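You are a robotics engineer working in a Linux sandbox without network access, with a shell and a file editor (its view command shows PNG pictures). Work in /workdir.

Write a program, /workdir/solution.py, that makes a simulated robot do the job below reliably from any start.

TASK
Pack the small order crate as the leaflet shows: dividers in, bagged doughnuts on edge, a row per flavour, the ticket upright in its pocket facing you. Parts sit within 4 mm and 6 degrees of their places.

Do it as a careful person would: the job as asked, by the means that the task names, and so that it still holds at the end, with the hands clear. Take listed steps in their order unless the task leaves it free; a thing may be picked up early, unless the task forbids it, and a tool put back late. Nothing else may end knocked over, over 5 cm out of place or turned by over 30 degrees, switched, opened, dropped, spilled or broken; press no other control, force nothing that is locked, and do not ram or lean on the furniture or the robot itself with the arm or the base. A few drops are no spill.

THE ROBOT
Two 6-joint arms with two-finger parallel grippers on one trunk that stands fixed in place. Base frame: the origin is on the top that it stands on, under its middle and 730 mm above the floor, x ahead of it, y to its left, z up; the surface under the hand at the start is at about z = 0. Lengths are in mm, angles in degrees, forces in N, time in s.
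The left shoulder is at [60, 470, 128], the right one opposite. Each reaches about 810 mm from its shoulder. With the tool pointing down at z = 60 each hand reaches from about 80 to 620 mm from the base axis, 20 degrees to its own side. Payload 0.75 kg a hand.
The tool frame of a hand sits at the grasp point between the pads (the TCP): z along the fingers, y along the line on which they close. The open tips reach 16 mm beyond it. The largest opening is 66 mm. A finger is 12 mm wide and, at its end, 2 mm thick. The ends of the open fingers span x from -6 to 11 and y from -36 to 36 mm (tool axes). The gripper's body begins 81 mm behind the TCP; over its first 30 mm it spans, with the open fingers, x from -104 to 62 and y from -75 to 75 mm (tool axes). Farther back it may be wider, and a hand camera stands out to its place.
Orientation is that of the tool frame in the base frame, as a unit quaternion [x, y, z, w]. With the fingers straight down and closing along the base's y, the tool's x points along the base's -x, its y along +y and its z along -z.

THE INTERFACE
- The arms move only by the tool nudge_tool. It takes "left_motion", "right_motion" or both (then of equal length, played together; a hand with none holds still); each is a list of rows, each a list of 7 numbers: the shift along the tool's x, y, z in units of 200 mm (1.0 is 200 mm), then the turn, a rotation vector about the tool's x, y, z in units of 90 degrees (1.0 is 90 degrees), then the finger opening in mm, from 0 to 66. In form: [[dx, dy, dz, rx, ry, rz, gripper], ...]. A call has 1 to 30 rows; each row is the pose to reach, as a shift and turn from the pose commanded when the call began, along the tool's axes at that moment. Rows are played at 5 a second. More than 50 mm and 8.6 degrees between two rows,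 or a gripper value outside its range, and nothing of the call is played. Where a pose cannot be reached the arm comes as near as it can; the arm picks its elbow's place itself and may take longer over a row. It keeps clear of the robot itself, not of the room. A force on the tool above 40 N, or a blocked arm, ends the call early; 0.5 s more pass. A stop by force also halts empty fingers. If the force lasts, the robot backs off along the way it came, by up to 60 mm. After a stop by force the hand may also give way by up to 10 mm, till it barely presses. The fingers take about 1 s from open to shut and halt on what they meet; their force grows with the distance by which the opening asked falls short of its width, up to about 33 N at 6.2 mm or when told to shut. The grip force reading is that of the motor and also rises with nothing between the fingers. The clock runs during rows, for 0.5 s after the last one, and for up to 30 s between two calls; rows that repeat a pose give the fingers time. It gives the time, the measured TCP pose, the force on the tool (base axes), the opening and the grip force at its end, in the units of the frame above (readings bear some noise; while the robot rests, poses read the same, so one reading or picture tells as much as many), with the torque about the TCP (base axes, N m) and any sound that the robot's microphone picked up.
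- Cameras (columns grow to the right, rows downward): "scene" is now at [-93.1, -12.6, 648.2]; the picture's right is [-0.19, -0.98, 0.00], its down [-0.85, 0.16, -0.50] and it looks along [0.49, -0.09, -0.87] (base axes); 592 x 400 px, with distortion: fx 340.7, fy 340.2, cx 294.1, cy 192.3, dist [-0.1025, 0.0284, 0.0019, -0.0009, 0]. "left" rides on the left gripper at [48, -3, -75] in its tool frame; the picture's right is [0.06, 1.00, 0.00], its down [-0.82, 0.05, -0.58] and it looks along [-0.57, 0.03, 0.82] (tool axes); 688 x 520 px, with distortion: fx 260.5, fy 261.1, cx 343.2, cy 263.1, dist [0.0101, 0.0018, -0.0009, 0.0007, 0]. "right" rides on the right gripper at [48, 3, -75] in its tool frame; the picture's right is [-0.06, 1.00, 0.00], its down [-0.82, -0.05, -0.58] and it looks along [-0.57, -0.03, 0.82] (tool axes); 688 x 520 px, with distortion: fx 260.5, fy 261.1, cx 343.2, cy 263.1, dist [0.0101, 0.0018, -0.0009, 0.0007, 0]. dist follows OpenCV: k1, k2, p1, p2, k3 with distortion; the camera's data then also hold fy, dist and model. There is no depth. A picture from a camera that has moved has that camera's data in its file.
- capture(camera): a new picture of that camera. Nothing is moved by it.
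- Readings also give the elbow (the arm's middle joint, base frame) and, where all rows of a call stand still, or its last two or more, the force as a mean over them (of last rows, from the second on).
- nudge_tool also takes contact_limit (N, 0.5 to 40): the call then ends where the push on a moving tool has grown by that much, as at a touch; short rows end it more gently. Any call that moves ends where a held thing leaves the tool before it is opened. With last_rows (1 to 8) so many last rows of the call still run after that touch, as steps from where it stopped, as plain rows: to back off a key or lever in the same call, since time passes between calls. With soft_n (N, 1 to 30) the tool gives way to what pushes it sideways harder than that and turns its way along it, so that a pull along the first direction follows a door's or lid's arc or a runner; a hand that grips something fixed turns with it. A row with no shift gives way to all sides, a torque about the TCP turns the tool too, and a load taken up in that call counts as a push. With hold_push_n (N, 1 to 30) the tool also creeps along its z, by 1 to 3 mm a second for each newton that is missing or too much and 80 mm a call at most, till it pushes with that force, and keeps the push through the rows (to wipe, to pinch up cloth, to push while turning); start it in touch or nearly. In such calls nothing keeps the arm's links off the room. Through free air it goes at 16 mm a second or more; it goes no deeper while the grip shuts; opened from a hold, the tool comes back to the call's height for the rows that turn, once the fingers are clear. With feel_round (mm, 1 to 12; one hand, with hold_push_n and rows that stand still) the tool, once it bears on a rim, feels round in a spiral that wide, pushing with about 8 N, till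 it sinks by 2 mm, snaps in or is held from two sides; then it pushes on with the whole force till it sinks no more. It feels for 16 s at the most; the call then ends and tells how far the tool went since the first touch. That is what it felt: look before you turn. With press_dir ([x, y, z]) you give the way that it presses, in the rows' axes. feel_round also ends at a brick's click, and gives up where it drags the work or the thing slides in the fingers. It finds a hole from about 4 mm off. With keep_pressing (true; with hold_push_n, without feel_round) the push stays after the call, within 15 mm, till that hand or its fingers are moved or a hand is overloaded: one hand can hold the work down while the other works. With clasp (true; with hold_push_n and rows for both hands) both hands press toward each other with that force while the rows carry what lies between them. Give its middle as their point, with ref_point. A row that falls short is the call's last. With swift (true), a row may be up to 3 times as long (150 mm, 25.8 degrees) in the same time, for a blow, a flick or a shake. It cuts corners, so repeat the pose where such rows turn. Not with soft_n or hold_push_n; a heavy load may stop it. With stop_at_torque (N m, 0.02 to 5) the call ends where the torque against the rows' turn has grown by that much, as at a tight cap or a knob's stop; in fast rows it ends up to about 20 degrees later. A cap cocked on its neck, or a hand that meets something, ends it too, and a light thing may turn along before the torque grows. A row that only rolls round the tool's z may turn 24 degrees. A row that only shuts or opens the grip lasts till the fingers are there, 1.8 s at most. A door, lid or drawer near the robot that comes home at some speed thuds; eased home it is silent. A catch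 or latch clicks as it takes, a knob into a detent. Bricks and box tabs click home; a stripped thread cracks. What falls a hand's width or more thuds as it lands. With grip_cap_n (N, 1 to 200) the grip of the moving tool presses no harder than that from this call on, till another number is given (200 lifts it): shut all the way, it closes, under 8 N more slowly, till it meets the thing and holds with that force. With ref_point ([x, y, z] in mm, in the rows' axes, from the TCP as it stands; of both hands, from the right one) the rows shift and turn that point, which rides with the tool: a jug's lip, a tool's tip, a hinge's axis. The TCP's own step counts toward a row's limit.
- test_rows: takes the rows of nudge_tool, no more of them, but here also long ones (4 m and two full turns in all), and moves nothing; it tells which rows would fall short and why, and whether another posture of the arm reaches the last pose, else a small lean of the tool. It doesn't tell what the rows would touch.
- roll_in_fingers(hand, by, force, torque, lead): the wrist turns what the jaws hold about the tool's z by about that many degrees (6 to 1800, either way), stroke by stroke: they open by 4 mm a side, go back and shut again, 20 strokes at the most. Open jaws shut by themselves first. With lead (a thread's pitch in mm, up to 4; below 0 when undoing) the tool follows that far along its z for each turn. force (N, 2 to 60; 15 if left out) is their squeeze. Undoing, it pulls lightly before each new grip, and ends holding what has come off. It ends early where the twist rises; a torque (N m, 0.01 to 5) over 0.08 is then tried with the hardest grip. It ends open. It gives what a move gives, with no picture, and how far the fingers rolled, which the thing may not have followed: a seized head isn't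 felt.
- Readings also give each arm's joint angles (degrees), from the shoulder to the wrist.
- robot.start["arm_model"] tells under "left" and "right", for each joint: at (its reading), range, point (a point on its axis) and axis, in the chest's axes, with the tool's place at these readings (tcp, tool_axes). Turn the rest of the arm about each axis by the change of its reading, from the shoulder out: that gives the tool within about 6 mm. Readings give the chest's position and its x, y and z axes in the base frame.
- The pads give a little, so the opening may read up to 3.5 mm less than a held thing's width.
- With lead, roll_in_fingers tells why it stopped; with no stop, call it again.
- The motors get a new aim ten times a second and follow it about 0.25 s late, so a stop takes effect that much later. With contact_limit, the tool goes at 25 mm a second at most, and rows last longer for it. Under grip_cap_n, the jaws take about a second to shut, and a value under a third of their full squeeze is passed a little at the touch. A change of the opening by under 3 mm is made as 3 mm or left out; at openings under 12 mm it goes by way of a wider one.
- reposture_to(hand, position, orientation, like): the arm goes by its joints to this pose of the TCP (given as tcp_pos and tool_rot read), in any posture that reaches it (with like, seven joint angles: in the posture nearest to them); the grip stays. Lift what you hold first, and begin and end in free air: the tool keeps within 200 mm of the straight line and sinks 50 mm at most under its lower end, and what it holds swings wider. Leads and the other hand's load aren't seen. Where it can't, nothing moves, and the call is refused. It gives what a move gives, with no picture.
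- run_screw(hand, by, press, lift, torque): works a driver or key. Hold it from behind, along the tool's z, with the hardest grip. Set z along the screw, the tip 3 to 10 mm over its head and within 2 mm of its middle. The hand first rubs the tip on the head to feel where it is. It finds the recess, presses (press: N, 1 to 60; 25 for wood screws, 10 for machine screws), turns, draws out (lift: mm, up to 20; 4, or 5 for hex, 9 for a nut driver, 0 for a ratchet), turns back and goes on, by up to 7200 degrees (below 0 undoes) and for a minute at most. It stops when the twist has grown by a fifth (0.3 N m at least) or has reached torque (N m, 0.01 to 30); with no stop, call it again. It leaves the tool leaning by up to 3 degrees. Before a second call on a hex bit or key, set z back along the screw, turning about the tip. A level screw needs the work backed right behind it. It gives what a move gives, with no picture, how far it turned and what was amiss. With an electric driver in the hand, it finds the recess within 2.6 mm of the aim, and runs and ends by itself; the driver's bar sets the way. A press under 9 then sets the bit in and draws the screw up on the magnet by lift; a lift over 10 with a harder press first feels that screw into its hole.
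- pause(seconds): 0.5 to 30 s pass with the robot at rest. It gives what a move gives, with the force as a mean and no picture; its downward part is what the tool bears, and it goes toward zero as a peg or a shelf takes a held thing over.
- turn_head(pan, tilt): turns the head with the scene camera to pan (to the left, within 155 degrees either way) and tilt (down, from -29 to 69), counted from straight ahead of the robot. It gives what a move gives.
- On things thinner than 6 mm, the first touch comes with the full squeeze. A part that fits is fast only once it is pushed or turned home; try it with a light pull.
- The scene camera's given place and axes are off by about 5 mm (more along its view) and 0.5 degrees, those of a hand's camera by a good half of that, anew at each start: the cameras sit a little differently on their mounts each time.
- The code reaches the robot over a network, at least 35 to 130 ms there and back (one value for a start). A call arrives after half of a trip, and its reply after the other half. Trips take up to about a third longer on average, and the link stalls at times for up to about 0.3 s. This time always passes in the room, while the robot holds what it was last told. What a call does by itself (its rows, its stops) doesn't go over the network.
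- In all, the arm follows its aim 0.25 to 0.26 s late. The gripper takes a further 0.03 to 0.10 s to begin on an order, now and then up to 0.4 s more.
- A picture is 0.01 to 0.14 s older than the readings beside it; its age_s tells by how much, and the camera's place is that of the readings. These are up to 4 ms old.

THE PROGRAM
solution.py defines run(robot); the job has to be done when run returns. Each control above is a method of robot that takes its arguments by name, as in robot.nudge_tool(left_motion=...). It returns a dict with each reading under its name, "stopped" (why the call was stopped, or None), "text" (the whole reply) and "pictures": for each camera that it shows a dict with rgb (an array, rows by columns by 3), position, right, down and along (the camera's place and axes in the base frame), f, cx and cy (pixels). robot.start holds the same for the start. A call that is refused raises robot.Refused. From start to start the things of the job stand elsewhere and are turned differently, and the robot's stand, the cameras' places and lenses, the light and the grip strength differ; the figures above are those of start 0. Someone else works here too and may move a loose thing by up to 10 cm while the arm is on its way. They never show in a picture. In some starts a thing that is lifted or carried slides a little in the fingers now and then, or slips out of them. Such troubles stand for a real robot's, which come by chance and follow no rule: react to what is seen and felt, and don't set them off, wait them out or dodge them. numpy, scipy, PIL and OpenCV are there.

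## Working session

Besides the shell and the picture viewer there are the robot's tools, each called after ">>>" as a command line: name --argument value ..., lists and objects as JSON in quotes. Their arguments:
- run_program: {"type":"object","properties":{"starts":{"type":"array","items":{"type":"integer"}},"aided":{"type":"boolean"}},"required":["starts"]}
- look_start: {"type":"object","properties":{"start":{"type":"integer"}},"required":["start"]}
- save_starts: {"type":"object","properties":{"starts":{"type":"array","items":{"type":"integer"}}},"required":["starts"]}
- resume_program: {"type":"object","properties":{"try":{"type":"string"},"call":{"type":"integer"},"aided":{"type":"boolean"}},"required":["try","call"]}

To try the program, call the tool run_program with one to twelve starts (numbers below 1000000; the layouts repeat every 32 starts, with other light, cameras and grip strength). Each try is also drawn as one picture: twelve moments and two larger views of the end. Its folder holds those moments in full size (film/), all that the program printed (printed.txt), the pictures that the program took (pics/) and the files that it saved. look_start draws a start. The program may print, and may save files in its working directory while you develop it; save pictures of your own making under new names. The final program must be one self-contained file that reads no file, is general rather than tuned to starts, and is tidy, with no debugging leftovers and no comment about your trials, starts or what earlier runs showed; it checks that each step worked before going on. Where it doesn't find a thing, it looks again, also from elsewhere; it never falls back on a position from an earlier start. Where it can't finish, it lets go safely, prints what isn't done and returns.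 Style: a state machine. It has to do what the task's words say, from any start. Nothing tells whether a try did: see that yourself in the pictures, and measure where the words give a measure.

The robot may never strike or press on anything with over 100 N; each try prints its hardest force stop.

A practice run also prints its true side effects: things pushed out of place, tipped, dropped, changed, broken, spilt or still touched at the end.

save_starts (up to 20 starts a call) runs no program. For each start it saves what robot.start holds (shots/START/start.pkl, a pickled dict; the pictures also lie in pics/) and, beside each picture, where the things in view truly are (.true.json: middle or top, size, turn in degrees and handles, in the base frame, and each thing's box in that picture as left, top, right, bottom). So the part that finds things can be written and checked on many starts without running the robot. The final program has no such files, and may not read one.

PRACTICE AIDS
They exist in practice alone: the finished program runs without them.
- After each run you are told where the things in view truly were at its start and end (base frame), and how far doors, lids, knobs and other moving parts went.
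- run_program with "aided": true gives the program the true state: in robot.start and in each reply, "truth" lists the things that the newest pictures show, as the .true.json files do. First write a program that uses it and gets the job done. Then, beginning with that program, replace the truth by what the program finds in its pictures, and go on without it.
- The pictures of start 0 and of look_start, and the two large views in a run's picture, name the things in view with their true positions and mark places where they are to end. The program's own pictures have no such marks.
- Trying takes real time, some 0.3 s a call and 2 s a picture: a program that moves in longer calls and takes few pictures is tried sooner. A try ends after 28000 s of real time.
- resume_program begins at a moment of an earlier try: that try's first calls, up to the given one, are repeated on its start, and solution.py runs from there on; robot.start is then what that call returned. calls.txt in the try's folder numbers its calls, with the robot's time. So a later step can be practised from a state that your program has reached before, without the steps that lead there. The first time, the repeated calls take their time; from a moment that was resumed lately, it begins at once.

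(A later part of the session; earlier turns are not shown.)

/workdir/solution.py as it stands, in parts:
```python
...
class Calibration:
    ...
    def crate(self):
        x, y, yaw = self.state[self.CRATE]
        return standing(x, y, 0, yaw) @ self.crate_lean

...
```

>>> run_program --starts '[383,384,385,386,387,388,389,390,391,392,393,394]'

```text
start 383: the program ran to its end; ended at 1100 s after 518 calls; force stops 0; side effects: none; picture: runs/065_start383/film.png
truly, at the start (base frame, mm): small order crate middle [304.0, -84.0, 37.0], turned 6.0 degrees; sealed strawberry doughnut middle [271.0, 135.0, 40.0], turned -90.0 degrees; sealed strawberry doughnut middle [487.0, 234.0, 36.0], turned -115.0 degrees; sealed strawberry doughnut middle [467.0, -267.0, 36.0], turned 140.0 degrees; sealed chocolate doughnut middle [98.0, 116.0, 36.0], turned 77.0 degrees; sealed chocolate doughnut middle [465.0, 105.0, 36.0], turned 1.0 degrees; sealed chocolate doughnut middle [271.0, -359.0, 40.0], turned -90.0 degrees; sealed pineapple doughnut middle [109.0, -30.0, 36.0], turned -19.0 degrees; sealed pineapple doughnut middle [271.0, -275.0, 40.0], turned -90.0 degrees; sealed pineapple doughnut middle [173.0, -249.0, 36.0], turned -25.0 degrees; crate divider middle [374.0, -481.0, 46.0], turned -103.0 degrees; crate divider middle [365.0, -520.0, 46.0], turned -103.0 degrees; order ticket middle [342.0, 333.0, 39.0], turned -61.0 degrees; sealed blueberry doughnut middle [328.0, 135.0, 40.0], turned -90.0 degrees; sealed blueberry doughnut middle [385.0, -359.0, 40.0], turned -90.0 degrees; divider holder middle [369.0, -501.0, 13.0], turned -103.0 degrees
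truly, at the end (base frame, mm): small order crate middle [284.0, -66.0, 37.0], turned -89.0 degrees; sealed strawberry doughnut middle [222.0, 15.0, 40.0], turned 91.0 degrees; sealed strawberry doughnut middle [336.0, 20.0, 40.0], turned 92.0 degrees; sealed strawberry doughnut middle [279.0, 17.0, 40.0], turned -88.0 degrees; sealed chocolate doughnut middle [224.0, -67.0, 40.0], turned 91.0 degrees; sealed chocolate doughnut middle [281.0, -65.0, 40.0], turned -88.0 degrees; sealed chocolate doughnut middle [337.0, -62.0, 40.0], turned 90.0 degrees; sealed pineapple doughnut middle [283.0, -149.0, 40.0], turned 91.0 degrees; sealed pineapple doughnut middle [225.0, -150.0, 40.0], turned 91.0 degrees; sealed pineapple doughnut middle [339.0, -148.0, 40.0], turned 91.0 degrees; crate divider middle [281.0, -107.0, 42.0], turned -89.0 degrees; crate divider middle [280.0, -24.0, 42.0], turned -89.0 degrees; order ticket middle [379.0, -63.0, 79.0], turned -89.0 degrees; piston middle [448.0, 500.0, 62.0], turned -90.0 degrees; sealed blueberry doughnut middle [385.0, -359.0, 40.0], turned -90.0 degrees; pump barrel middle [448.0, 580.0, 38.0], turned -90.0 degrees
Trouble in the state grasp: the left arm was stopped (stopped: stopped in row 1 (left hand): the held thing left the tool; the commanded pose is now the measured one).
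The crate is packed.

start 384: the program ran to its end; ended at 1143 s after 553 calls; force stops 0; side effects: none; picture: runs/065_start384/film.png
truly, at the start (base frame, mm): small order crate middle [377.0, -121.0, 37.0], turned -1.0 degrees; sealed strawberry doughnut middle [173.0, 273.0, 36.0], turned 36.0 degrees; sealed strawberry doughnut middle [187.0, -7.0, 36.0], turned -21.0 degrees; sealed strawberry doughnut middle [345.0, -287.0, 40.0], turned -89.0 degrees; sealed chocolate doughnut middle [464.0, 123.0, 36.0], turned -135.0 degrees; sealed chocolate doughnut middle [385.0, 135.0, 40.0], turned -90.0 degrees; sealed chocolate doughnut middle [310.0, -578.0, 36.0], turned 148.0 degrees; sealed pineapple doughnut middle [451.0, 339.0, 36.0], turned -1.0 degrees; sealed pineapple doughnut middle [166.0, -147.0, 36.0], turned -153.0 degrees; sealed pineapple doughnut middle [119.0, -338.0, 36.0], turned -62.0 degrees; crate divider middle [315.0, -459.0, 46.0], turned -100.0 degrees; crate divider middle [307.0, -498.0, 46.0], turned -100.0 degrees; order ticket middle [229.0, 370.0, 39.0], turned -112.0 degrees; piston middle [448.0, 500.0, 62.0], turned -90.0 degrees; return spring middle [378.0, 500.0, 15.0], turned -90.0 degrees; sealed blueberry doughnut middle [403.0, -370.0, 40.0], turned -89.0 degrees
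truly, at the end (base frame, mm): small order crate middle [358.0, -67.0, 37.0], turned -90.0 degrees; sealed strawberry doughnut middle [411.0, 17.0, 40.0], turned -91.0 degrees; sealed strawberry doughnut middle [355.0, 16.0, 40.0], turned -90.0 degrees; sealed strawberry doughnut middle [298.0, 18.0, 40.0], turned 90.0 degrees; sealed chocolate doughnut middle [355.0, -68.0, 40.0], turned 90.0 degrees; sealed chocolate doughnut middle [297.0, -67.0, 40.0], turned -90.0 degrees; sealed chocolate doughnut middle [412.0, -67.0, 40.0], turned -90.0 degrees; sealed pineapple doughnut middle [355.0, -149.0, 40.0], turned -91.0 degrees; sealed pineapple doughnut middle [411.0, -149.0, 40.0], turned -90.0 degrees; sealed pineapple doughnut middle [297.0, -148.0, 40.0], turned 90.0 degrees; crate divider middle [355.0, -25.0, 42.0], turned -90.0 degrees; crate divider middle [355.0, -108.0, 42.0], turned 90.0 degrees; order ticket middle [453.0, -67.0, 79.0], turned -90.0 degrees; piston middle [448.0, 500.0, 62.0], turned -90.0 degrees; sealed blueberry doughnut middle [403.0, -370.0, 40.0], turned -89.0 degrees; pump barrel middle [448.0, 580.0, 38.0], turned -90.0 degrees
Trouble in the state grasp: the right arm was stopped (stopped: stopped in row 9 (right hand): the held thing left the tool; the commanded pose is now the measured one).
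Trouble in the state grasp: the pineapple is not where it was.
The crate is packed.

start 385: the program ran to its end; ended at 1266 s after 598 calls; force stops 0; side effects: none; picture: runs/065_start385/film.png
truly, at the start (base frame, mm): small order crate middle [221.0, 17.0, 37.0], turned -179.0 degrees; sealed strawberry doughnut middle [62.0, 320.0, 36.0], turned -88.0 degrees; sealed strawberry doughnut middle [454.0, 363.0, 36.0], turned -175.0 degrees; sealed strawberry doughnut middle [298.0, -228.0, 40.0], turned -94.0 degrees; sealed chocolate doughnut middle [51.0, 187.0, 36.0], turned 42.0 degrees; sealed chocolate doughnut middle [422.0, 293.0, 36.0], turned -16.0 degrees; sealed chocolate doughnut middle [98.0, -141.0, 36.0], turned 147.0 degrees; sealed pineapple doughnut middle [278.0, 269.0, 40.0], turned -90.0 degrees; sealed pineapple doughnut middle [53.0, -293.0, 36.0], turned 79.0 degrees; sealed pineapple doughnut middle [418.0, -214.0, 36.0], turned 100.0 degrees; crate divider middle [313.0, -418.0, 46.0], turned -85.0 degrees; crate divider middle [316.0, -458.0, 46.0], turned -85.0 degrees; order ticket middle [255.0, 420.0, 39.0], turned -104.0 degrees; sealed blueberry doughnut middle [278.0, 185.0, 40.0], turned -90.0 degrees; divider holder middle [315.0, -438.0, 13.0], turned -85.0 degrees; sealed blueberry doughnut middle [349.0, -316.0, 40.0], turned -94.0 degrees
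truly, at the end (base frame, mm): small order crate middle [274.0, -21.0, 37.0], turned -89.0 degrees; sealed strawberry doughnut middle [327.0, 64.0, 40.0], turned 91.0 degrees; sealed strawberry doughnut middle [271.0, 62.0, 40.0], turned 90.0 degrees; sealed strawberry doughnut middle [212.0, 60.0, 40.0], turned -88.0 degrees; sealed chocolate doughnut middle [213.0, -21.0, 40.0], turned -89.0 degrees; sealed chocolate doughnut middle [270.0, -19.0, 40.0], turned -89.0 degrees; sealed chocolate doughnut middle [326.0, -19.0, 40.0], turned 91.0 degrees; sealed pineapple doughnut middle [271.0, -105.0, 40.0], turned 90.0 degrees; sealed pineapple doughnut middle [215.0, -103.0, 40.0], turned 90.0 degrees; sealed pineapple doughnut middle [329.0, -102.0, 40.0], turned -89.0 degrees; crate divider middle [271.0, 20.0, 42.0], turned -89.0 degrees; crate divider middle [271.0, -62.0, 42.0], turned 91.0 degrees; order ticket middle [370.0, -20.0, 79.0], turned -89.0 degrees; divider holder middle [315.0, -440.0, 13.0], turned -84.0 degrees; sealed blueberry doughnut middle [349.0, -316.0, 40.0], turned -94.0 degrees; ticket holder middle [256.0, 420.0, 12.0], turned -104.0 degrees
Trouble in the state grasp: the right arm was stopped (stopped: stopped in row 5 (right hand): the held thing left the tool; the commanded pose is now the measured one).
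Trouble in the state grasp: the chocolate is not where it was.
The crate is packed.

start 386: the program ran to its end; ended at 1097 s after 522 calls; force stops 0; side effects: none; picture: runs/065_start386/film.png
truly, at the start (base frame, mm): small order crate middle [332.0, -70.0, 37.0], turned -90.0 degrees; sealed strawberry doughnut middle [271.0, 135.0, 40.0], turned -90.0 degrees; sealed strawberry doughnut middle [450.0, 333.0, 36.0], turned -73.0 degrees; sealed strawberry doughnut middle [158.0, -27.0, 36.0], turned 91.0 degrees; sealed chocolate doughnut middle [217.0, 349.0, 36.0], turned -54.0 degrees; sealed chocolate doughnut middle [143.0, 179.0, 36.0], turned -136.0 degrees; sealed chocolate doughnut middle [195.0, -385.0, 36.0], turned -150.0 degrees; sealed pineapple doughnut middle [563.0, 194.0, 36.0], turned 13.0 degrees; sealed pineapple doughnut middle [138.0, -264.0, 36.0], turned 44.0 degrees; sealed pineapple doughnut middle [466.0, -257.0, 36.0], turned -78.0 degrees; crate divider middle [302.0, -476.0, 46.0], turned -91.0 degrees; crate divider middle [301.0, -516.0, 46.0], turned -91.0 degrees; order ticket middle [302.0, 357.0, 39.0], turned -79.0 degrees; sealed blueberry doughnut middle [328.0, 135.0, 40.0], turned -90.0 degrees; ribbed steel tray middle [328.0, 177.0, 8.0], turned -90.0 degrees; sealed blueberry doughnut middle [385.0, -359.0, 40.0], turned -90.0 degrees
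truly, at the end (base frame, mm): small order crate middle [327.0, -46.0, 37.0], turned -95.0 degrees; sealed strawberry doughnut middle [273.0, 42.0, 40.0], turned 85.0 degrees; sealed strawberry doughnut middle [387.0, 33.0, 40.0], turned 85.0 degrees; sealed strawberry doughnut middle [331.0, 37.0, 40.0], turned -95.0 degrees; sealed chocolate doughnut middle [267.0, -39.0, 40.0], turned 85.0 degrees; sealed chocolate doughnut middle [323.0, -43.0, 40.0], turned 85.0 degrees; sealed chocolate doughnut middle [380.0, -50.0, 40.0], turned 85.0 degrees; sealed pineapple doughnut middle [259.0, -122.0, 40.0], turned -94.0 degrees; sealed pineapple doughnut middle [317.0, -129.0, 40.0], turned -95.0 degrees; sealed pineapple doughnut middle [373.0, -133.0, 40.0], turned 85.0 degrees; crate divider middle [321.0, -87.0, 42.0], turned -95.0 degrees; crate divider middle [328.0, -5.0, 42.0], turned -95.0 degrees; order ticket middle [422.0, -53.0, 79.0], turned -94.0 degrees; piston middle [448.0, 500.0, 62.0], turned -90.0 degrees; sealed blueberry doughnut middle [385.0, -359.0, 40.0], turned -90.0 degrees; pump barrel middle [448.0, 580.0, 38.0], turned -90.0 degrees
Trouble in the state approach: the pineapple is not where it was.
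Trouble in the state grasp: the right arm was stopped (stopped: stopped in row 9 (right hand): the held thing left the tool; the commanded pose is now the measured one).
The crate is packed.

start 387: the program ran to its end; ended at 1815 s after 814 calls; force stops 3, the hardest at 51 N; side effects: none; picture: runs/065_start387/film.png
truly, at the start (base frame, mm): small order crate middle [212.0, -173.0, 37.0], turned 178.0 degrees; sealed strawberry doughnut middle [117.0, 122.0, 36.0], turned 103.0 degrees; sealed strawberry doughnut middle [196.0, 241.0, 36.0], turned -63.0 degrees; sealed strawberry doughnut middle [462.0, -361.0, 36.0], turned -45.0 degrees; sealed chocolate doughnut middle [271.0, 119.0, 40.0], turned -90.0 degrees; sealed chocolate doughnut middle [504.0, 133.0, 36.0], turned -103.0 degrees; sealed chocolate doughnut middle [141.0, -345.0, 36.0], turned -17.0 degrees; sealed pineapple doughnut middle [129.0, 15.0, 36.0], turned -54.0 degrees; sealed pineapple doughnut middle [419.0, -232.0, 36.0], turned 125.0 degrees; sealed pineapple doughnut middle [328.0, -459.0, 40.0], turned -90.0 degrees; crate divider middle [264.0, -593.0, 46.0], turned -120.0 degrees; crate divider middle [245.0, -628.0, 46.0], turned -120.0 degrees; order ticket middle [328.0, 226.0, 39.0], turned -109.0 degrees; sealed blueberry doughnut middle [385.0, -459.0, 40.0], turned -90.0 degrees; pump barrel middle [448.0, 480.0, 38.0], turned -90.0 degrees; piston middle [448.0, 400.0, 62.0], turned -90.0 degrees
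truly, at the end (base frame, mm): small order crate middle [285.0, -133.0, 37.0], turned -85.0 degrees; sealed strawberry doughnut middle [273.0, -49.0, 40.0], turned 95.0 degrees; sealed strawberry doughnut middle [215.0, -55.0, 40.0], turned -86.0 degrees; sealed strawberry doughnut middle [332.0, -46.0, 40.0], turned -85.0 degrees; sealed chocolate doughnut middle [337.0, -128.0, 40.0], turned 95.0 degrees; sealed chocolate doughnut middle [224.0, -136.0, 40.0], turned -85.0 degrees; sealed chocolate doughnut middle [282.0, -134.0, 40.0], turned 94.0 degrees; sealed pineapple doughnut middle [230.0, -220.0, 40.0], turned 95.0 degrees; sealed pineapple doughnut middle [287.0, -216.0, 40.0], turned -85.0 degrees; sealed pineapple doughnut middle [345.0, -213.0, 40.0], turned 93.0 degrees; crate divider middle [278.0, -91.0, 42.0], turned 95.0 degrees; crate divider middle [284.0, -174.0, 42.0], turned 95.0 degrees; order ticket middle [378.0, -125.0, 79.0], turned -86.0 degrees; pump barrel middle [448.0, 480.0, 38.0], turned -90.0 degrees; sealed blueberry doughnut middle [385.0, -459.0, 40.0], turned -90.0 degrees; piston middle [448.0, 400.0, 62.0], turned -90.0 degrees
Trouble in the state grasp: the strawberry is not where it was.
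Trouble in the state align: the right arm was stopped (stopped: stopped in row 6 (right hand): the held thing left the tool; the commanded pose is now the measured one).
Trouble in the state grasp: the right arm was stopped (stopped: stopped in row 7 (right hand): the force on the tool passed its limit at 40 N (the readings are from after the stop); the commanded pose is now the measured one).
Trouble in the state grasp: the right arm was stopped (stopped: stopped in row 3 (right hand): the force on the tool passed its limit at 51 N (the readings are from after the stop); the commanded pose is now the measured one).
Trouble in the state grasp: the right arm was stopped (stopped: stopped in row 7 (right hand): the force on the tool passed its limit at 49 N (the readings are from after the stop); the commanded pose is now the measured one).
Trouble in the state scoop: the right arm was stopped (stopped: stopped in row 4 (right hand): the held thing left the tool; the commanded pose is now the measured one).
The crate is packed.

start 388: the program ran to its end; ended at 1110 s after 512 calls; force stops 0; side effects: none; picture: runs/065_start388/film.png
truly, at the start (base frame, mm): small order crate middle [369.0, -141.0, 37.0], turned 174.0 degrees; sealed strawberry doughnut middle [108.0, -65.0, 36.0], turned 22.0 degrees; sealed strawberry doughnut middle [499.0, 102.0, 36.0], turned -117.0 degrees; sealed strawberry doughnut middle [354.0, -331.0, 40.0], turned -79.0 degrees; sealed chocolate doughnut middle [156.0, 40.0, 36.0], turned 176.0 degrees; sealed chocolate doughnut middle [160.0, -174.0, 36.0], turned 63.0 degrees; sealed chocolate doughnut middle [133.0, -313.0, 36.0], turned 98.0 degrees; sealed pineapple doughnut middle [358.0, 265.0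, 36.0], turned 71.0 degrees; sealed pineapple doughnut middle [298.0, -342.0, 40.0], turned -79.0 degrees; sealed pineapple doughnut middle [370.0, -414.0, 40.0], turned -79.0 degrees; crate divider middle [243.0, -545.0, 46.0], turned -64.0 degrees; crate divider middle [260.0, -581.0, 46.0], turned -64.0 degrees; order ticket middle [275.0, 260.0, 39.0], turned -98.0 degrees; pump barrel middle [448.0, 480.0, 38.0], turned -90.0 degrees; piston middle [448.0, 400.0, 62.0], turned -90.0 degrees; barrel cap middle [363.0, 480.0, 8.0], turned -90.0 degrees
truly, at the end (base frame, mm): small order crate middle [309.0, -161.0, 37.0], turned -82.0 degrees; sealed strawberry doughnut middle [350.0, -71.0, 40.0], turned 97.0 degrees; sealed strawberry doughnut middle [236.0, -87.0, 40.0], turned -82.0 degrees; sealed strawberry doughnut middle [293.0, -79.0, 40.0], turned 97.0 degrees; sealed chocolate doughnut middle [304.0, -162.0, 40.0], turned 97.0 degrees; sealed chocolate doughnut middle [249.0, -168.0, 40.0], turned -83.0 degrees; sealed chocolate doughnut middle [362.0, -155.0, 40.0], turned -82.0 degrees; sealed pineapple doughnut middle [316.0, -244.0, 40.0], turned -82.0 degrees; sealed pineapple doughnut middle [259.0, -251.0, 40.0], turned 97.0 degrees; sealed pineapple doughnut middle [371.0, -237.0, 40.0], turned 98.0 degrees; crate divider middle [310.0, -202.0, 42.0], turned -82.0 degrees; crate divider middle [299.0, -120.0, 42.0], turned -82.0 degrees; order ticket middle [402.0, -149.0, 79.0], turned -83.0 degrees; pump barrel middle [448.0, 480.0, 38.0], turned -90.0 degrees; piston middle [448.0, 400.0, 62.0], turned -90.0 degrees; sealed blueberry doughnut middle [426.0, -403.0, 40.0], turned -79.0 degrees
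Trouble in the state choose: no arm can make the next move.
Trouble in the state choose: no arm can make the next move.
Trouble in the state choose: no arm can make the next move.
Trouble in the state grasp: the strawberry is not where it was.
The crate is packed.

start 389: the program ran to its end; ended at 840 s after 415 calls; force stops 0; side effects: none; picture: runs/065_start389/film.png
truly, at the start (base frame, mm): small order crate middle [337.0, -84.0, 37.0], turned 84.0 degrees; sealed strawberry doughnut middle [390.0, 172.0, 40.0], turned 83.0 degrees; sealed strawberry doughnut middle [83.0, 161.0, 36.0], turned 62.0 degrees; sealed strawberry doughnut middle [85.0, -305.0, 36.0], turned -73.0 degrees; sealed chocolate doughnut middle [271.0, 219.0, 40.0], turned -90.0 degrees; sealed chocolate doughnut middle [480.0, 190.0, 36.0], turned 16.0 degrees; sealed chocolate doughnut middle [349.0, -362.0, 40.0], turned -91.0 degrees; sealed pineapple doughnut middle [293.0, 419.0, 36.0], turned 22.0 degrees; sealed pineapple doughnut middle [350.0, -278.0, 40.0], turned -91.0 degrees; sealed pineapple doughnut middle [121.0, -168.0, 36.0], turned -29.0 degrees; crate divider middle [322.0, -484.0, 46.0], turned -106.0 degrees; crate divider middle [311.0, -523.0, 46.0], turned -106.0 degrees; order ticket middle [398.0, 344.0, 39.0], turned -92.0 degrees; sealed blueberry doughnut middle [328.0, 135.0, 40.0], turned -90.0 degrees; sealed blueberry doughnut middle [463.0, -363.0, 40.0], turned -91.0 degrees; ribbed steel tray middle [328.0, 177.0, 8.0], turned -90.0 degrees
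truly, at the end (base frame, mm): small order crate middle [286.0, -59.0, 37.0], turned -90.0 degrees; sealed strawberry doughnut middle [339.0, 24.0, 40.0], turned -90.0 degrees; sealed strawberry doughnut middle [224.0, 24.0, 40.0], turned -90.0 degrees; sealed strawberry doughnut middle [281.0, 24.0, 40.0], turned 90.0 degrees; sealed chocolate doughnut middle [282.0, -59.0, 40.0], turned 90.0 degrees; sealed chocolate doughnut middle [224.0, -60.0, 40.0], turned -90.0 degrees; sealed chocolate doughnut middle [338.0, -59.0, 40.0], turned 90.0 degrees; sealed pineapple doughnut middle [226.0, -145.0, 40.0], turned -90.0 degrees; sealed pineapple doughnut middle [340.0, -141.0, 40.0], turned 89.0 degrees; sealed pineapple doughnut middle [282.0, -142.0, 40.0], turned 90.0 degrees; crate divider middle [282.0, -18.0, 42.0], turned -90.0 degrees; crate divider middle [283.0, -100.0, 42.0], turned 90.0 degrees; order ticket middle [381.0, -60.0, 79.0], turned -90.0 degrees; piston middle [448.0, 500.0, 62.0], turned -90.0 degrees; sealed blueberry doughnut middle [463.0, -363.0, 40.0], turned -91.0 degrees; pump barrel middle [448.0, 580.0, 38.0], turned -90.0 degrees
The crate is packed.

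start 390: the program ran to its end; ended at 791 s after 391 calls; force stops 0; side effects: none; picture: runs/065_start390/film.png
truly, at the start (base frame, mm): small order crate middle [349.0, -67.0, 37.0], turned -91.0 degrees; sealed strawberry doughnut middle [163.0, -80.0, 36.0], turned -99.0 degrees; sealed strawberry doughnut middle [493.0, 292.0, 36.0], turned -174.0 degrees; sealed strawberry doughnut middle [355.0, -274.0, 40.0], turned -92.0 degrees; sealed chocolate doughnut middle [164.0, 285.0, 36.0], turned -159.0 degrees; sealed chocolate doughnut middle [85.0, 95.0, 36.0], turned 105.0 degrees; sealed chocolate doughnut middle [187.0, -193.0, 36.0], turned 5.0 degrees; sealed pineapple doughnut middle [459.0, 186.0, 36.0], turned -175.0 degrees; sealed pineapple doughnut middle [82.0, -274.0, 36.0], turned -146.0 degrees; sealed pineapple doughnut middle [221.0, -559.0, 36.0], turned -18.0 degrees; crate divider middle [323.0, -447.0, 46.0], turned -88.0 degrees; crate divider middle [324.0, -487.0, 46.0], turned -88.0 degrees; order ticket middle [395.0, 353.0, 39.0], turned -115.0 degrees; sealed blueberry doughnut middle [328.0, 135.0, 40.0], turned -90.0 degrees; ribbed steel tray middle [328.0, 177.0, 8.0], turned -90.0 degrees; sealed blueberry doughnut middle [409.0, -360.0, 40.0], turned -92.0 degrees
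truly, at the end (base frame, mm): small order crate middle [349.0, -64.0, 37.0], turned -91.0 degrees; sealed strawberry doughnut middle [403.0, 17.0, 40.0], turned -91.0 degrees; sealed strawberry doughnut middle [348.0, 19.0, 40.0], turned 89.0 degrees; sealed strawberry doughnut middle [290.0, 21.0, 40.0], turned 89.0 degrees; sealed chocolate doughnut middle [288.0, -64.0, 40.0], turned -91.0 degrees; sealed chocolate doughnut middle [346.0, -64.0, 40.0], turned -91.0 degrees; sealed chocolate doughnut middle [401.0, -66.0, 40.0], turned -91.0 degrees; sealed pineapple doughnut middle [286.0, -148.0, 40.0], turned 89.0 degrees; sealed pineapple doughnut middle [344.0, -146.0, 40.0], turned 89.0 degrees; sealed pineapple doughnut middle [401.0, -147.0, 40.0], turned 89.0 degrees; crate divider middle [344.0, -106.0, 42.0], turned -91.0 degrees; crate divider middle [346.0, -22.0, 42.0], turned -91.0 degrees; order ticket middle [444.0, -65.0, 79.0], turned -91.0 degrees; piston middle [448.0, 500.0, 62.0], turned -90.0 degrees; sealed blueberry doughnut middle [409.0, -360.0, 40.0], turned -92.0 degrees; pump barrel middle [448.0, 580.0, 38.0], turned -90.0 degrees
Trouble in the state grasp: the pineapple is not where it was.
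The crate is packed.

start 391: the program ran to its end; ended at 794 s after 403 calls; force stops 0; side effects: none; picture: runs/065_start391/film.png
truly, at the start (base frame, mm): small order crate middle [348.0, -79.0, 37.0], turned -87.0 degrees; sealed strawberry doughnut middle [151.0, 63.0, 36.0], turned -122.0 degrees; sealed strawberry doughnut middle [128.0, 243.0, 36.0], turned -99.0 degrees; sealed strawberry doughnut middle [288.0, -576.0, 36.0], turned -27.0 degrees; sealed chocolate doughnut middle [271.0, 219.0, 40.0], turned -90.0 degrees; sealed chocolate doughnut middle [386.0, 337.0, 36.0], turned 157.0 degrees; sealed chocolate doughnut middle [175.0, -90.0, 36.0], turned 143.0 degrees; sealed pineapple doughnut middle [518.0, 202.0, 36.0], turned 77.0 degrees; sealed pineapple doughnut middle [177.0, -193.0, 36.0], turned 33.0 degrees; sealed pineapple doughnut middle [240.0, -372.0, 36.0], turned -98.0 degrees; crate divider middle [307.0, -457.0, 46.0], turned -86.0 degrees; crate divider middle [309.0, -497.0, 46.0], turned -86.0 degrees; order ticket middle [280.0, 348.0, 39.0], turned -94.0 degrees; piston middle [448.0, 500.0, 62.0], turned -90.0 degrees; return spring middle [378.0, 500.0, 15.0], turned -90.0 degrees; plunger knob middle [316.0, 500.0, 15.0], turned -90.0 degrees
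truly, at the end (base frame, mm): small order crate middle [348.0, -74.0, 37.0], turned -86.0 degrees; sealed strawberry doughnut middle [281.0, 5.0, 40.0], turned 94.0 degrees; sealed strawberry doughnut middle [339.0, 9.0, 40.0], turned 94.0 degrees; sealed strawberry doughnut middle [396.0, 13.0, 40.0], turned 94.0 degrees; sealed chocolate doughnut middle [345.0, -74.0, 40.0], turned -85.0 degrees; sealed chocolate doughnut middle [289.0, -78.0, 40.0], turned 94.0 degrees; sealed chocolate doughnut middle [401.0, -70.0, 40.0], turned -86.0 degrees; sealed pineapple doughnut middle [407.0, -152.0, 40.0], turned -86.0 degrees; sealed pineapple doughnut middle [351.0, -158.0, 40.0], turned -86.0 degrees; sealed pineapple doughnut middle [295.0, -162.0, 40.0], turned 93.0 degrees; crate divider middle [348.0, -116.0, 42.0], turned -86.0 degrees; crate divider middle [342.0, -33.0, 42.0], turned -86.0 degrees; order ticket middle [442.0, -67.0, 79.0], turned -86.0 degrees; piston middle [448.0, 500.0, 62.0], turned -90.0 degrees; sealed blueberry doughnut middle [416.0, -361.0, 40.0], turned -89.0 degrees; pump barrel middle [448.0, 580.0, 38.0], turned -90.0 degrees
The crate is packed.

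start 392: the program ran to its end; ended at 1260 s after 582 calls; force stops 0; side effects: none; picture: runs/065_start392/film.png
truly, at the start (base frame, mm): small order crate middle [300.0, -71.0, 37.0], turned -85.0 degrees; sealed strawberry doughnut middle [453.0, -76.0, 36.0], turned 91.0 degrees; sealed strawberry doughnut middle [474.0, 363.0, 36.0], turned 104.0 degrees; sealed strawberry doughnut middle [78.0, -221.0, 36.0], turned 141.0 degrees; sealed chocolate doughnut middle [132.0, 74.0, 36.0], turned -54.0 degrees; sealed chocolate doughnut middle [275.0, 418.0, 36.0], turned 45.0 degrees; sealed chocolate doughnut middle [189.0, -374.0, 36.0], turned 149.0 degrees; sealed pineapple doughnut middle [486.0, 201.0, 36.0], turned -61.0 degrees; sealed pineapple doughnut middle [271.0, -275.0, 40.0], turned -90.0 degrees; sealed pineapple doughnut middle [328.0, -359.0, 40.0], turned -90.0 degrees; crate divider middle [372.0, -461.0, 46.0], turned -76.0 degrees; crate divider middle [382.0, -500.0, 46.0], turned -76.0 degrees; order ticket middle [262.0, 319.0, 39.0], turned -88.0 degrees; piston middle [448.0, 500.0, 62.0], turned -90.0 degrees; return spring middle [378.0, 500.0, 15.0], turned -90.0 degrees; pump barrel middle [448.0, 580.0, 38.0], turned -90.0 degrees
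truly, at the end (base frame, mm): small order crate middle [300.0, -69.0, 37.0], turned -84.0 degrees; sealed strawberry doughnut middle [288.0, 16.0, 40.0], turned 96.0 degrees; sealed strawberry doughnut middle [345.0, 19.0, 40.0], turned 96.0 degrees; sealed strawberry doughnut middle [234.0, 7.0, 40.0], turned -85.0 degrees; sealed chocolate doughnut middle [240.0, -74.0, 40.0], turned 96.0 degrees; sealed chocolate doughnut middle [298.0, -70.0, 40.0], turned -85.0 degrees; sealed chocolate doughnut middle [353.0, -64.0, 40.0], turned 96.0 degrees; sealed pineapple doughnut middle [247.0, -158.0, 40.0], turned -85.0 degrees; sealed pineapple doughnut middle [362.0, -148.0, 40.0], turned 95.0 degrees; sealed pineapple doughnut middle [305.0, -153.0, 40.0], turned 95.0 degrees; crate divider middle [301.0, -111.0, 42.0], turned -84.0 degrees; crate divider middle [293.0, -27.0, 42.0], turned -84.0 degrees; order ticket middle [394.0, -59.0, 79.0], turned -84.0 degrees; piston middle [448.0, 500.0, 62.0], turned -90.0 degrees; sealed blueberry doughnut middle [385.0, -359.0, 40.0], turned -90.0 degrees; divider holder middle [377.0, -480.0, 13.0], turned -76.0 degrees
Trouble in the state align: the left arm was stopped (stopped: stopped in row 19 (left hand): the held thing left the tool; the commanded pose is now the measured one).
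Trouble in the state align: the right arm was stopped (stopped: stopped in row 30 (right hand): the held thing left the tool; the commanded pose is now the measured one).
Trouble in the state grasp: the left arm was stopped (stopped: stopped in row 1 (left hand): the held thing left the tool; the commanded pose is now the measured one).
Trouble in the state grasp: the pineapple is not where it was.
The crate is packed.

start 393: the program ran to its end; ended at 903 s after 447 calls; force stops 0; side effects: none; picture: runs/065_start393/film.png
truly, at the start (base frame, mm): small order crate middle [237.0, -128.0, 37.0], turned 162.0 degrees; sealed strawberry doughnut middle [383.0, 338.0, 36.0], turned -26.0 degrees; sealed strawberry doughnut middle [514.0, 158.0, 36.0], turned 62.0 degrees; sealed strawberry doughnut middle [450.0, -199.0, 36.0], turned 123.0 degrees; sealed chocolate doughnut middle [147.0, 74.0, 36.0], turned 127.0 degrees; sealed chocolate doughnut middle [455.0, -85.0, 36.0], turned -50.0 degrees; sealed chocolate doughnut middle [157.0, -355.0, 36.0], turned 140.0 degrees; sealed pineapple doughnut middle [183.0, 342.0, 36.0], turned -147.0 degrees; sealed pineapple doughnut middle [463.0, -294.0, 36.0], turned 39.0 degrees; sealed pineapple doughnut middle [373.0, -631.0, 36.0], turned -132.0 degrees; crate divider middle [367.0, -505.0, 46.0], turned -78.0 degrees; crate divider middle [376.0, -544.0, 46.0], turned -78.0 degrees; order ticket middle [291.0, 281.0, 39.0], turned -87.0 degrees; piston middle [448.0, 450.0, 62.0], turned -90.0 degrees; sealed blueberry doughnut middle [385.0, -409.0, 40.0], turned -90.0 degrees; pump barrel middle [448.0, 530.0, 38.0], turned -90.0 degrees
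truly, at the end (base frame, mm): small order crate middle [206.0, -123.0, 37.0], turned -90.0 degrees; sealed strawberry doughnut middle [201.0, -41.0, 40.0], turned -89.0 degrees; sealed strawberry doughnut middle [145.0, -40.0, 40.0], turned -90.0 degrees; sealed strawberry doughnut middle [259.0, -41.0, 40.0], turned -90.0 degrees; sealed chocolate doughnut middle [203.0, -123.0, 40.0], turned 90.0 degrees; sealed chocolate doughnut middle [146.0, -123.0, 40.0], turned -90.0 degrees; sealed chocolate doughnut middle [260.0, -125.0, 40.0], turned -90.0 degrees; sealed pineapple doughnut middle [204.0, -206.0, 40.0], turned -89.0 degrees; sealed pineapple doughnut middle [261.0, -207.0, 40.0], turned -90.0 degrees; sealed pineapple doughnut middle [146.0, -206.0, 40.0], turned -90.0 degrees; crate divider middle [203.0, -164.0, 42.0], turned -90.0 degrees; crate divider middle [204.0, -81.0, 42.0], turned -90.0 degrees; order ticket middle [301.0, -123.0, 79.0], turned -90.0 degrees; piston middle [448.0, 450.0, 62.0], turned -90.0 degrees; sealed blueberry doughnut middle [385.0, -409.0, 40.0], turned -90.0 degrees; return spring middle [378.0, 450.0, 15.0], turned -90.0 degrees
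Trouble in the state grasp: the pineapple is not where it was.
The crate is packed.

start 394: the program ran to its end; ended at 840 s after 407 calls; force stops 0; side effects: none; picture: runs/065_start394/film.png
truly, at the start (base frame, mm): small order crate middle [303.0, -48.0, 37.0], turned -178.0 degrees; sealed strawberry doughnut middle [115.0, -44.0, 36.0], turned 81.0 degrees; sealed strawberry doughnut middle [450.0, 238.0, 36.0], turned 4.0 degrees; sealed strawberry doughnut middle [419.0, -232.0, 36.0], turned -108.0 degrees; sealed chocolate doughnut middle [171.0, 347.0, 36.0], turned 121.0 degrees; sealed chocolate doughnut middle [70.0, 218.0, 36.0], turned -75.0 degrees; sealed chocolate doughnut middle [12.0, -291.0, 36.0], turned 57.0 degrees; sealed pineapple doughnut middle [408.0, 391.0, 36.0], turned 178.0 degrees; sealed pineapple doughnut middle [221.0, -225.0, 40.0], turned -90.0 degrees; sealed pineapple doughnut middle [383.0, -529.0, 36.0], turned 162.0 degrees; crate divider middle [275.0, -393.0, 46.0], turned -90.0 degrees; crate divider middle [274.0, -433.0, 46.0], turned -90.0 degrees; order ticket middle [248.0, 382.0, 39.0], turned -90.0 degrees; sealed blueberry doughnut middle [335.0, -309.0, 40.0], turned -90.0 degrees; sealed blueberry doughnut middle [278.0, 185.0, 40.0], turned -90.0 degrees; divider holder middle [275.0, -413.0, 13.0], turned -90.0 degrees
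truly, at the end (base frame, mm): small order crate middle [303.0, -32.0, 37.0], turned -90.0 degrees; sealed strawberry doughnut middle [357.0, 48.0, 40.0], turned -90.0 degrees; sealed strawberry doughnut middle [299.0, 51.0, 40.0], turned -90.0 degrees; sealed strawberry doughnut middle [243.0, 51.0, 40.0], turned -90.0 degrees; sealed chocolate doughnut middle [243.0, -31.0, 40.0], turned 90.0 degrees; sealed chocolate doughnut middle [299.0, -33.0, 40.0], turned -90.0 degrees; sealed chocolate doughnut middle [356.0, -35.0, 40.0], turned -90.0 degrees; sealed pineapple doughnut middle [243.0, -115.0, 40.0], turned 90.0 degrees; sealed pineapple doughnut middle [356.0, -115.0, 40.0], turned 90.0 degrees; sealed pineapple doughnut middle [299.0, -117.0, 40.0], turned -90.0 degrees; crate divider middle [298.0, -74.0, 42.0], turned -90.0 degrees; crate divider middle [299.0, 9.0, 42.0], turned -90.0 degrees; order ticket middle [398.0, -32.0, 79.0], turned -90.0 degrees; piston middle [398.0, 550.0, 62.0], turned -90.0 degrees; return spring middle [328.0, 550.0, 15.0], turned -90.0 degrees; piston holder middle [398.0, 550.0, 11.0], turned -90.0 degrees
The crate is packed.
```

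```bash
cd /workdir && cp solution.py solution_065.py && cat > m065.py <<'EOF'
import numpy as np
# crate(x,y,yaw); strawberry x3; chocolate x3; pineapple x3; dividers x2; ticket
E={
383:[(284,-66,-89),(222,15,91),(336,20,92),(279,17,-88),(224,-67,91),(281,-65,-88),(337,-62,90),(283,-149,91),(225,-150,91),(339,-148,91),(281,-107,-89),(280,-24,-89),(379,-63,-89)],
384:[(358,-67,-90),(411,17,-91),(355,16,-90),(298,18,90),(355,-68,90),(297,-67,-90),(412,-67,-90),(355,-149,-91),(411,-149,-90),(297,-148,90),(355,-25,-90),(355,-108,90),(453,-67,-90)],
385:[(274,-21,-89),(327,64,91),(271,62,90),(212,60,-88),(213,-21,-89),(270,-19,-89),(326,-19,91),(271,-105,90),(215,-103,90),(329,-102,-89),(271,20,-89),(271,-62,91),(370,-20,-89)],
386:[(327,-46,-95),(273,42,85),(387,33,85),(331,37,-95),(267,-39,85),(323,-43,85),(380,-50,85),(259,-122,-94),(317,-129,-95),(373,-133,85),(321,-87,-95),(328,-5,-95),(422,-53,-94)],
387:[(285,-133,-85),(273,-49,95),(215,-55,-86),(332,-46,-85),(337,-128,95),(224,-136,-85),(282,-134,94),(230,-220,95),(287,-216,-85),(345,-213,93),(278,-91,95),(284,-174,95),(378,-125,-86)],
388:[(309,-161,-82),(350,-71,97),(236,-87,-82),(293,-79,97),(304,-162,97),(249,-168,-83),(362,-155,-82),(316,-244,-82),(259,-251,97),(371,-237,98),(310,-202,-82),(299,-120,-82),(402,-149,-83)],
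389:[(286,-59,-90),(339,24,-90),(224,24,-90),(281,24,90),(282,-59,90),(224,-60,-90),(338,-59,90),(226,-145,-90),(340,-141,89),(282,-142,90),(282,-18,-90),(283,-100,90),(381,-60,-90)],
390:[(349,-64,-91),(403,17,-91),(348,19,89),(290,21,89),(288,-64,-91),(346,-64,-91),(401,-66,-91),(286,-148,89),(344,-146,89),(401,-147,89),(344,-106,-91),(346,-22,-91),(444,-65,-91)],
391:[(348,-74,-86),(281,5,94),(339,9,94),(396,13,94),(345,-74,-85),(289,-78,94),(401,-70,-86),(407,-152,-86),(351,-158,-86),(295,-162,93),(348,-116,-86),(342,-33,-86),(442,-67,-86)],
392:[(300,-69,-84),(288,16,96),(345,19,96),(234,7,-85),(240,-74,96),(298,-70,-85),(353,-64,96),(247,-158,-85),(362,-148,95),(305,-153,95),(301,-111,-84),(293,-27,-84),(394,-59,-84)],
393:[(206,-123,-90),(201,-41,-89),(145,-40,-90),(259,-41,-90),(203,-123,90),(146,-123,-90),(260,-125,-90),(204,-206,-89),(261,-207,-90),(146,-206,-90),(203,-164,-90),(204,-81,-90),(301,-123,-90)],
394:[(303,-32,-90),(357,48,-90),(299,51,-90),(243,51,-90),(243,-31,90),(299,-33,-90),(356,-35,-90),(243,-115,90),(356,-115,90),(299,-117,-90),(298,-74,-90),(299,9,-90),(398,-32,-90)],
}
def score(e):
    cx,cy,yaw=e[0]; a=np.radians(yaw); R=np.array([[np.cos(a),-np.sin(a)],[np.sin(a),np.cos(a)]])
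    c=np.array([cx,cy])-R@[0,3.5]
    d=[];t=[]
    for i,(x,y,w) in enumerate(e[1:]):
        p=R.T@(np.array([x,y])-c)
        if i<9: pl=[((-83,0,83)[i//3],k) for k in(-57,0,57)]
        elif i<11: pl=[(-41.5,0),(41.5,0)]
        else: pl=[(0,98.5)]
        d.append(min(np.hypot(*(p-q)) for q in pl))
        t.append(abs((w-yaw+90)%180-90) if i<11 else abs((w-yaw+180)%360-180))
    return d,t
if __name__=='__main__':
  for s,e in E.items():
    d,t=score(e); print(s,'worst mm %.1f'%max(d),'worst deg',max(t),np.round(d,1))
EOF
python m065.py
```

```text
383 worst mm 3.1 worst deg 1 [0.9 2.1 0.1 0.5 1.2 3.1 1.1 0.1 0.1 0.6 0.6 1.3]
384 worst mm 2.1 worst deg 1 [1.1 0.5 2.1 1.1 0.5 0.5 1.1 1.1 2.1 0.7 0.7 0. ]
385 worst mm 2.1 worst deg 1 [1.4 1.9 0.9 1.2 2.1 1.8 1.3 2.  1.1 1.3 0.6 1.2]
386 worst mm 2.7 worst deg 1 [1.  1.1 0.3 1.7 2.7 0.7 1.5 1.  0.4 1.1 1.1 1.3]
387 worst mm 2.6 worst deg 2 [2.1 2.6 1.  1.3 2.4 0.8 2.2 1.7 2.  1.  1.3 1.7]
388 worst mm 2.8 worst deg 1 [0.6 1.6 1.  1.6 1.4 1.4 1.1 1.8 2.8 1.4 0.9 1.6]
389 worst mm 3.0 worst deg 1 [0.5 1.5 1.5 0.5 1.8 1.5 3.  1.1 0.5 0.7 0.7 1. ]
390 worst mm 2.3 worst deg 0 [1.4 1.1 1.  1.2 0.5 1.8 2.3 0.9 0.9 1.  0.5 0.7]
391 worst mm 1.8 worst deg 1 [1.  0.5 0.6 0.5 1.4 0.5 1.1 1.2 1.8 0.7 0.4 0.9]
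392 worst mm 2.9 worst deg 1 [2.8 0.5 2.9 1.3 1.6 0.6 1.5 2.1 1.1 0.4 1.4 0.5]
393 worst mm 2.1 worst deg 1 [1.8 0.5 1.1 0.5 0.5 2.1 1.5 1.8 0.5 0.7 1.6 0. ]
394 worst mm 3.0 worst deg 0 [3.  0.5 0.5 1.1 1.1 3.  0.5 0.5 2.1 1.6 0.7 0. ]
```

View /workdir/runs/065_start387/film.png

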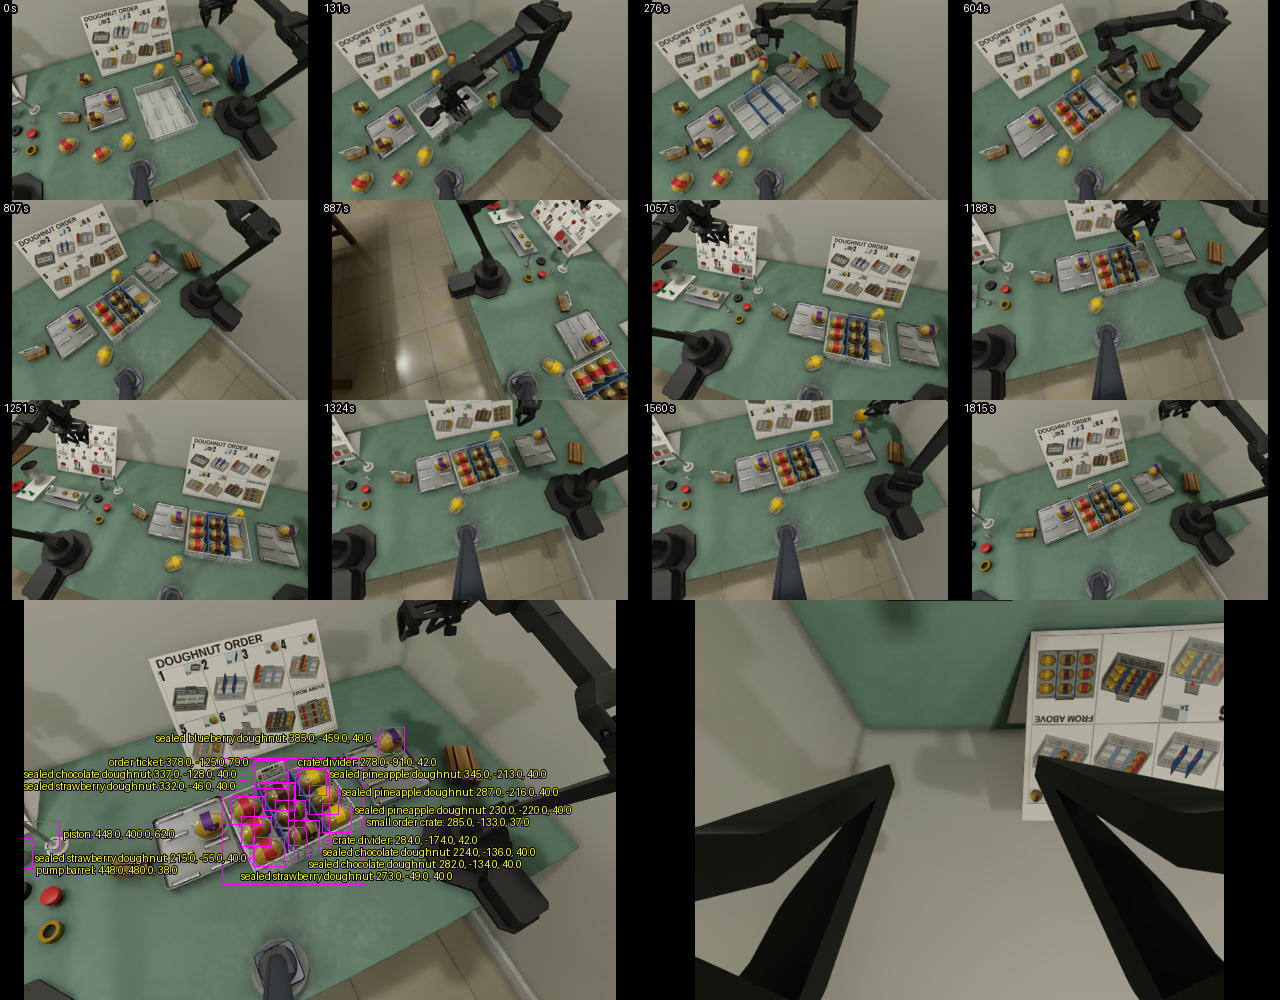

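```bash
cd /workdir && ls runs/065_start387 | head; ls runs/065_start387/pics | wc -l; grep -n -i -E "stopp|force on" runs/065_start387/calls.txt | cut -c1-220 | head -20; head -5 runs/065_start387/calls.txt | cut -c1-220
```

```text
calls.txt
film
film.png
pics
printed.txt
solution.py
414
1 0.8 s reposture_to
2 3.5 s nudge_tool
3 4.3 s reposture_to
4 7.0 s nudge_tool
5 8.4 s turn_head
```

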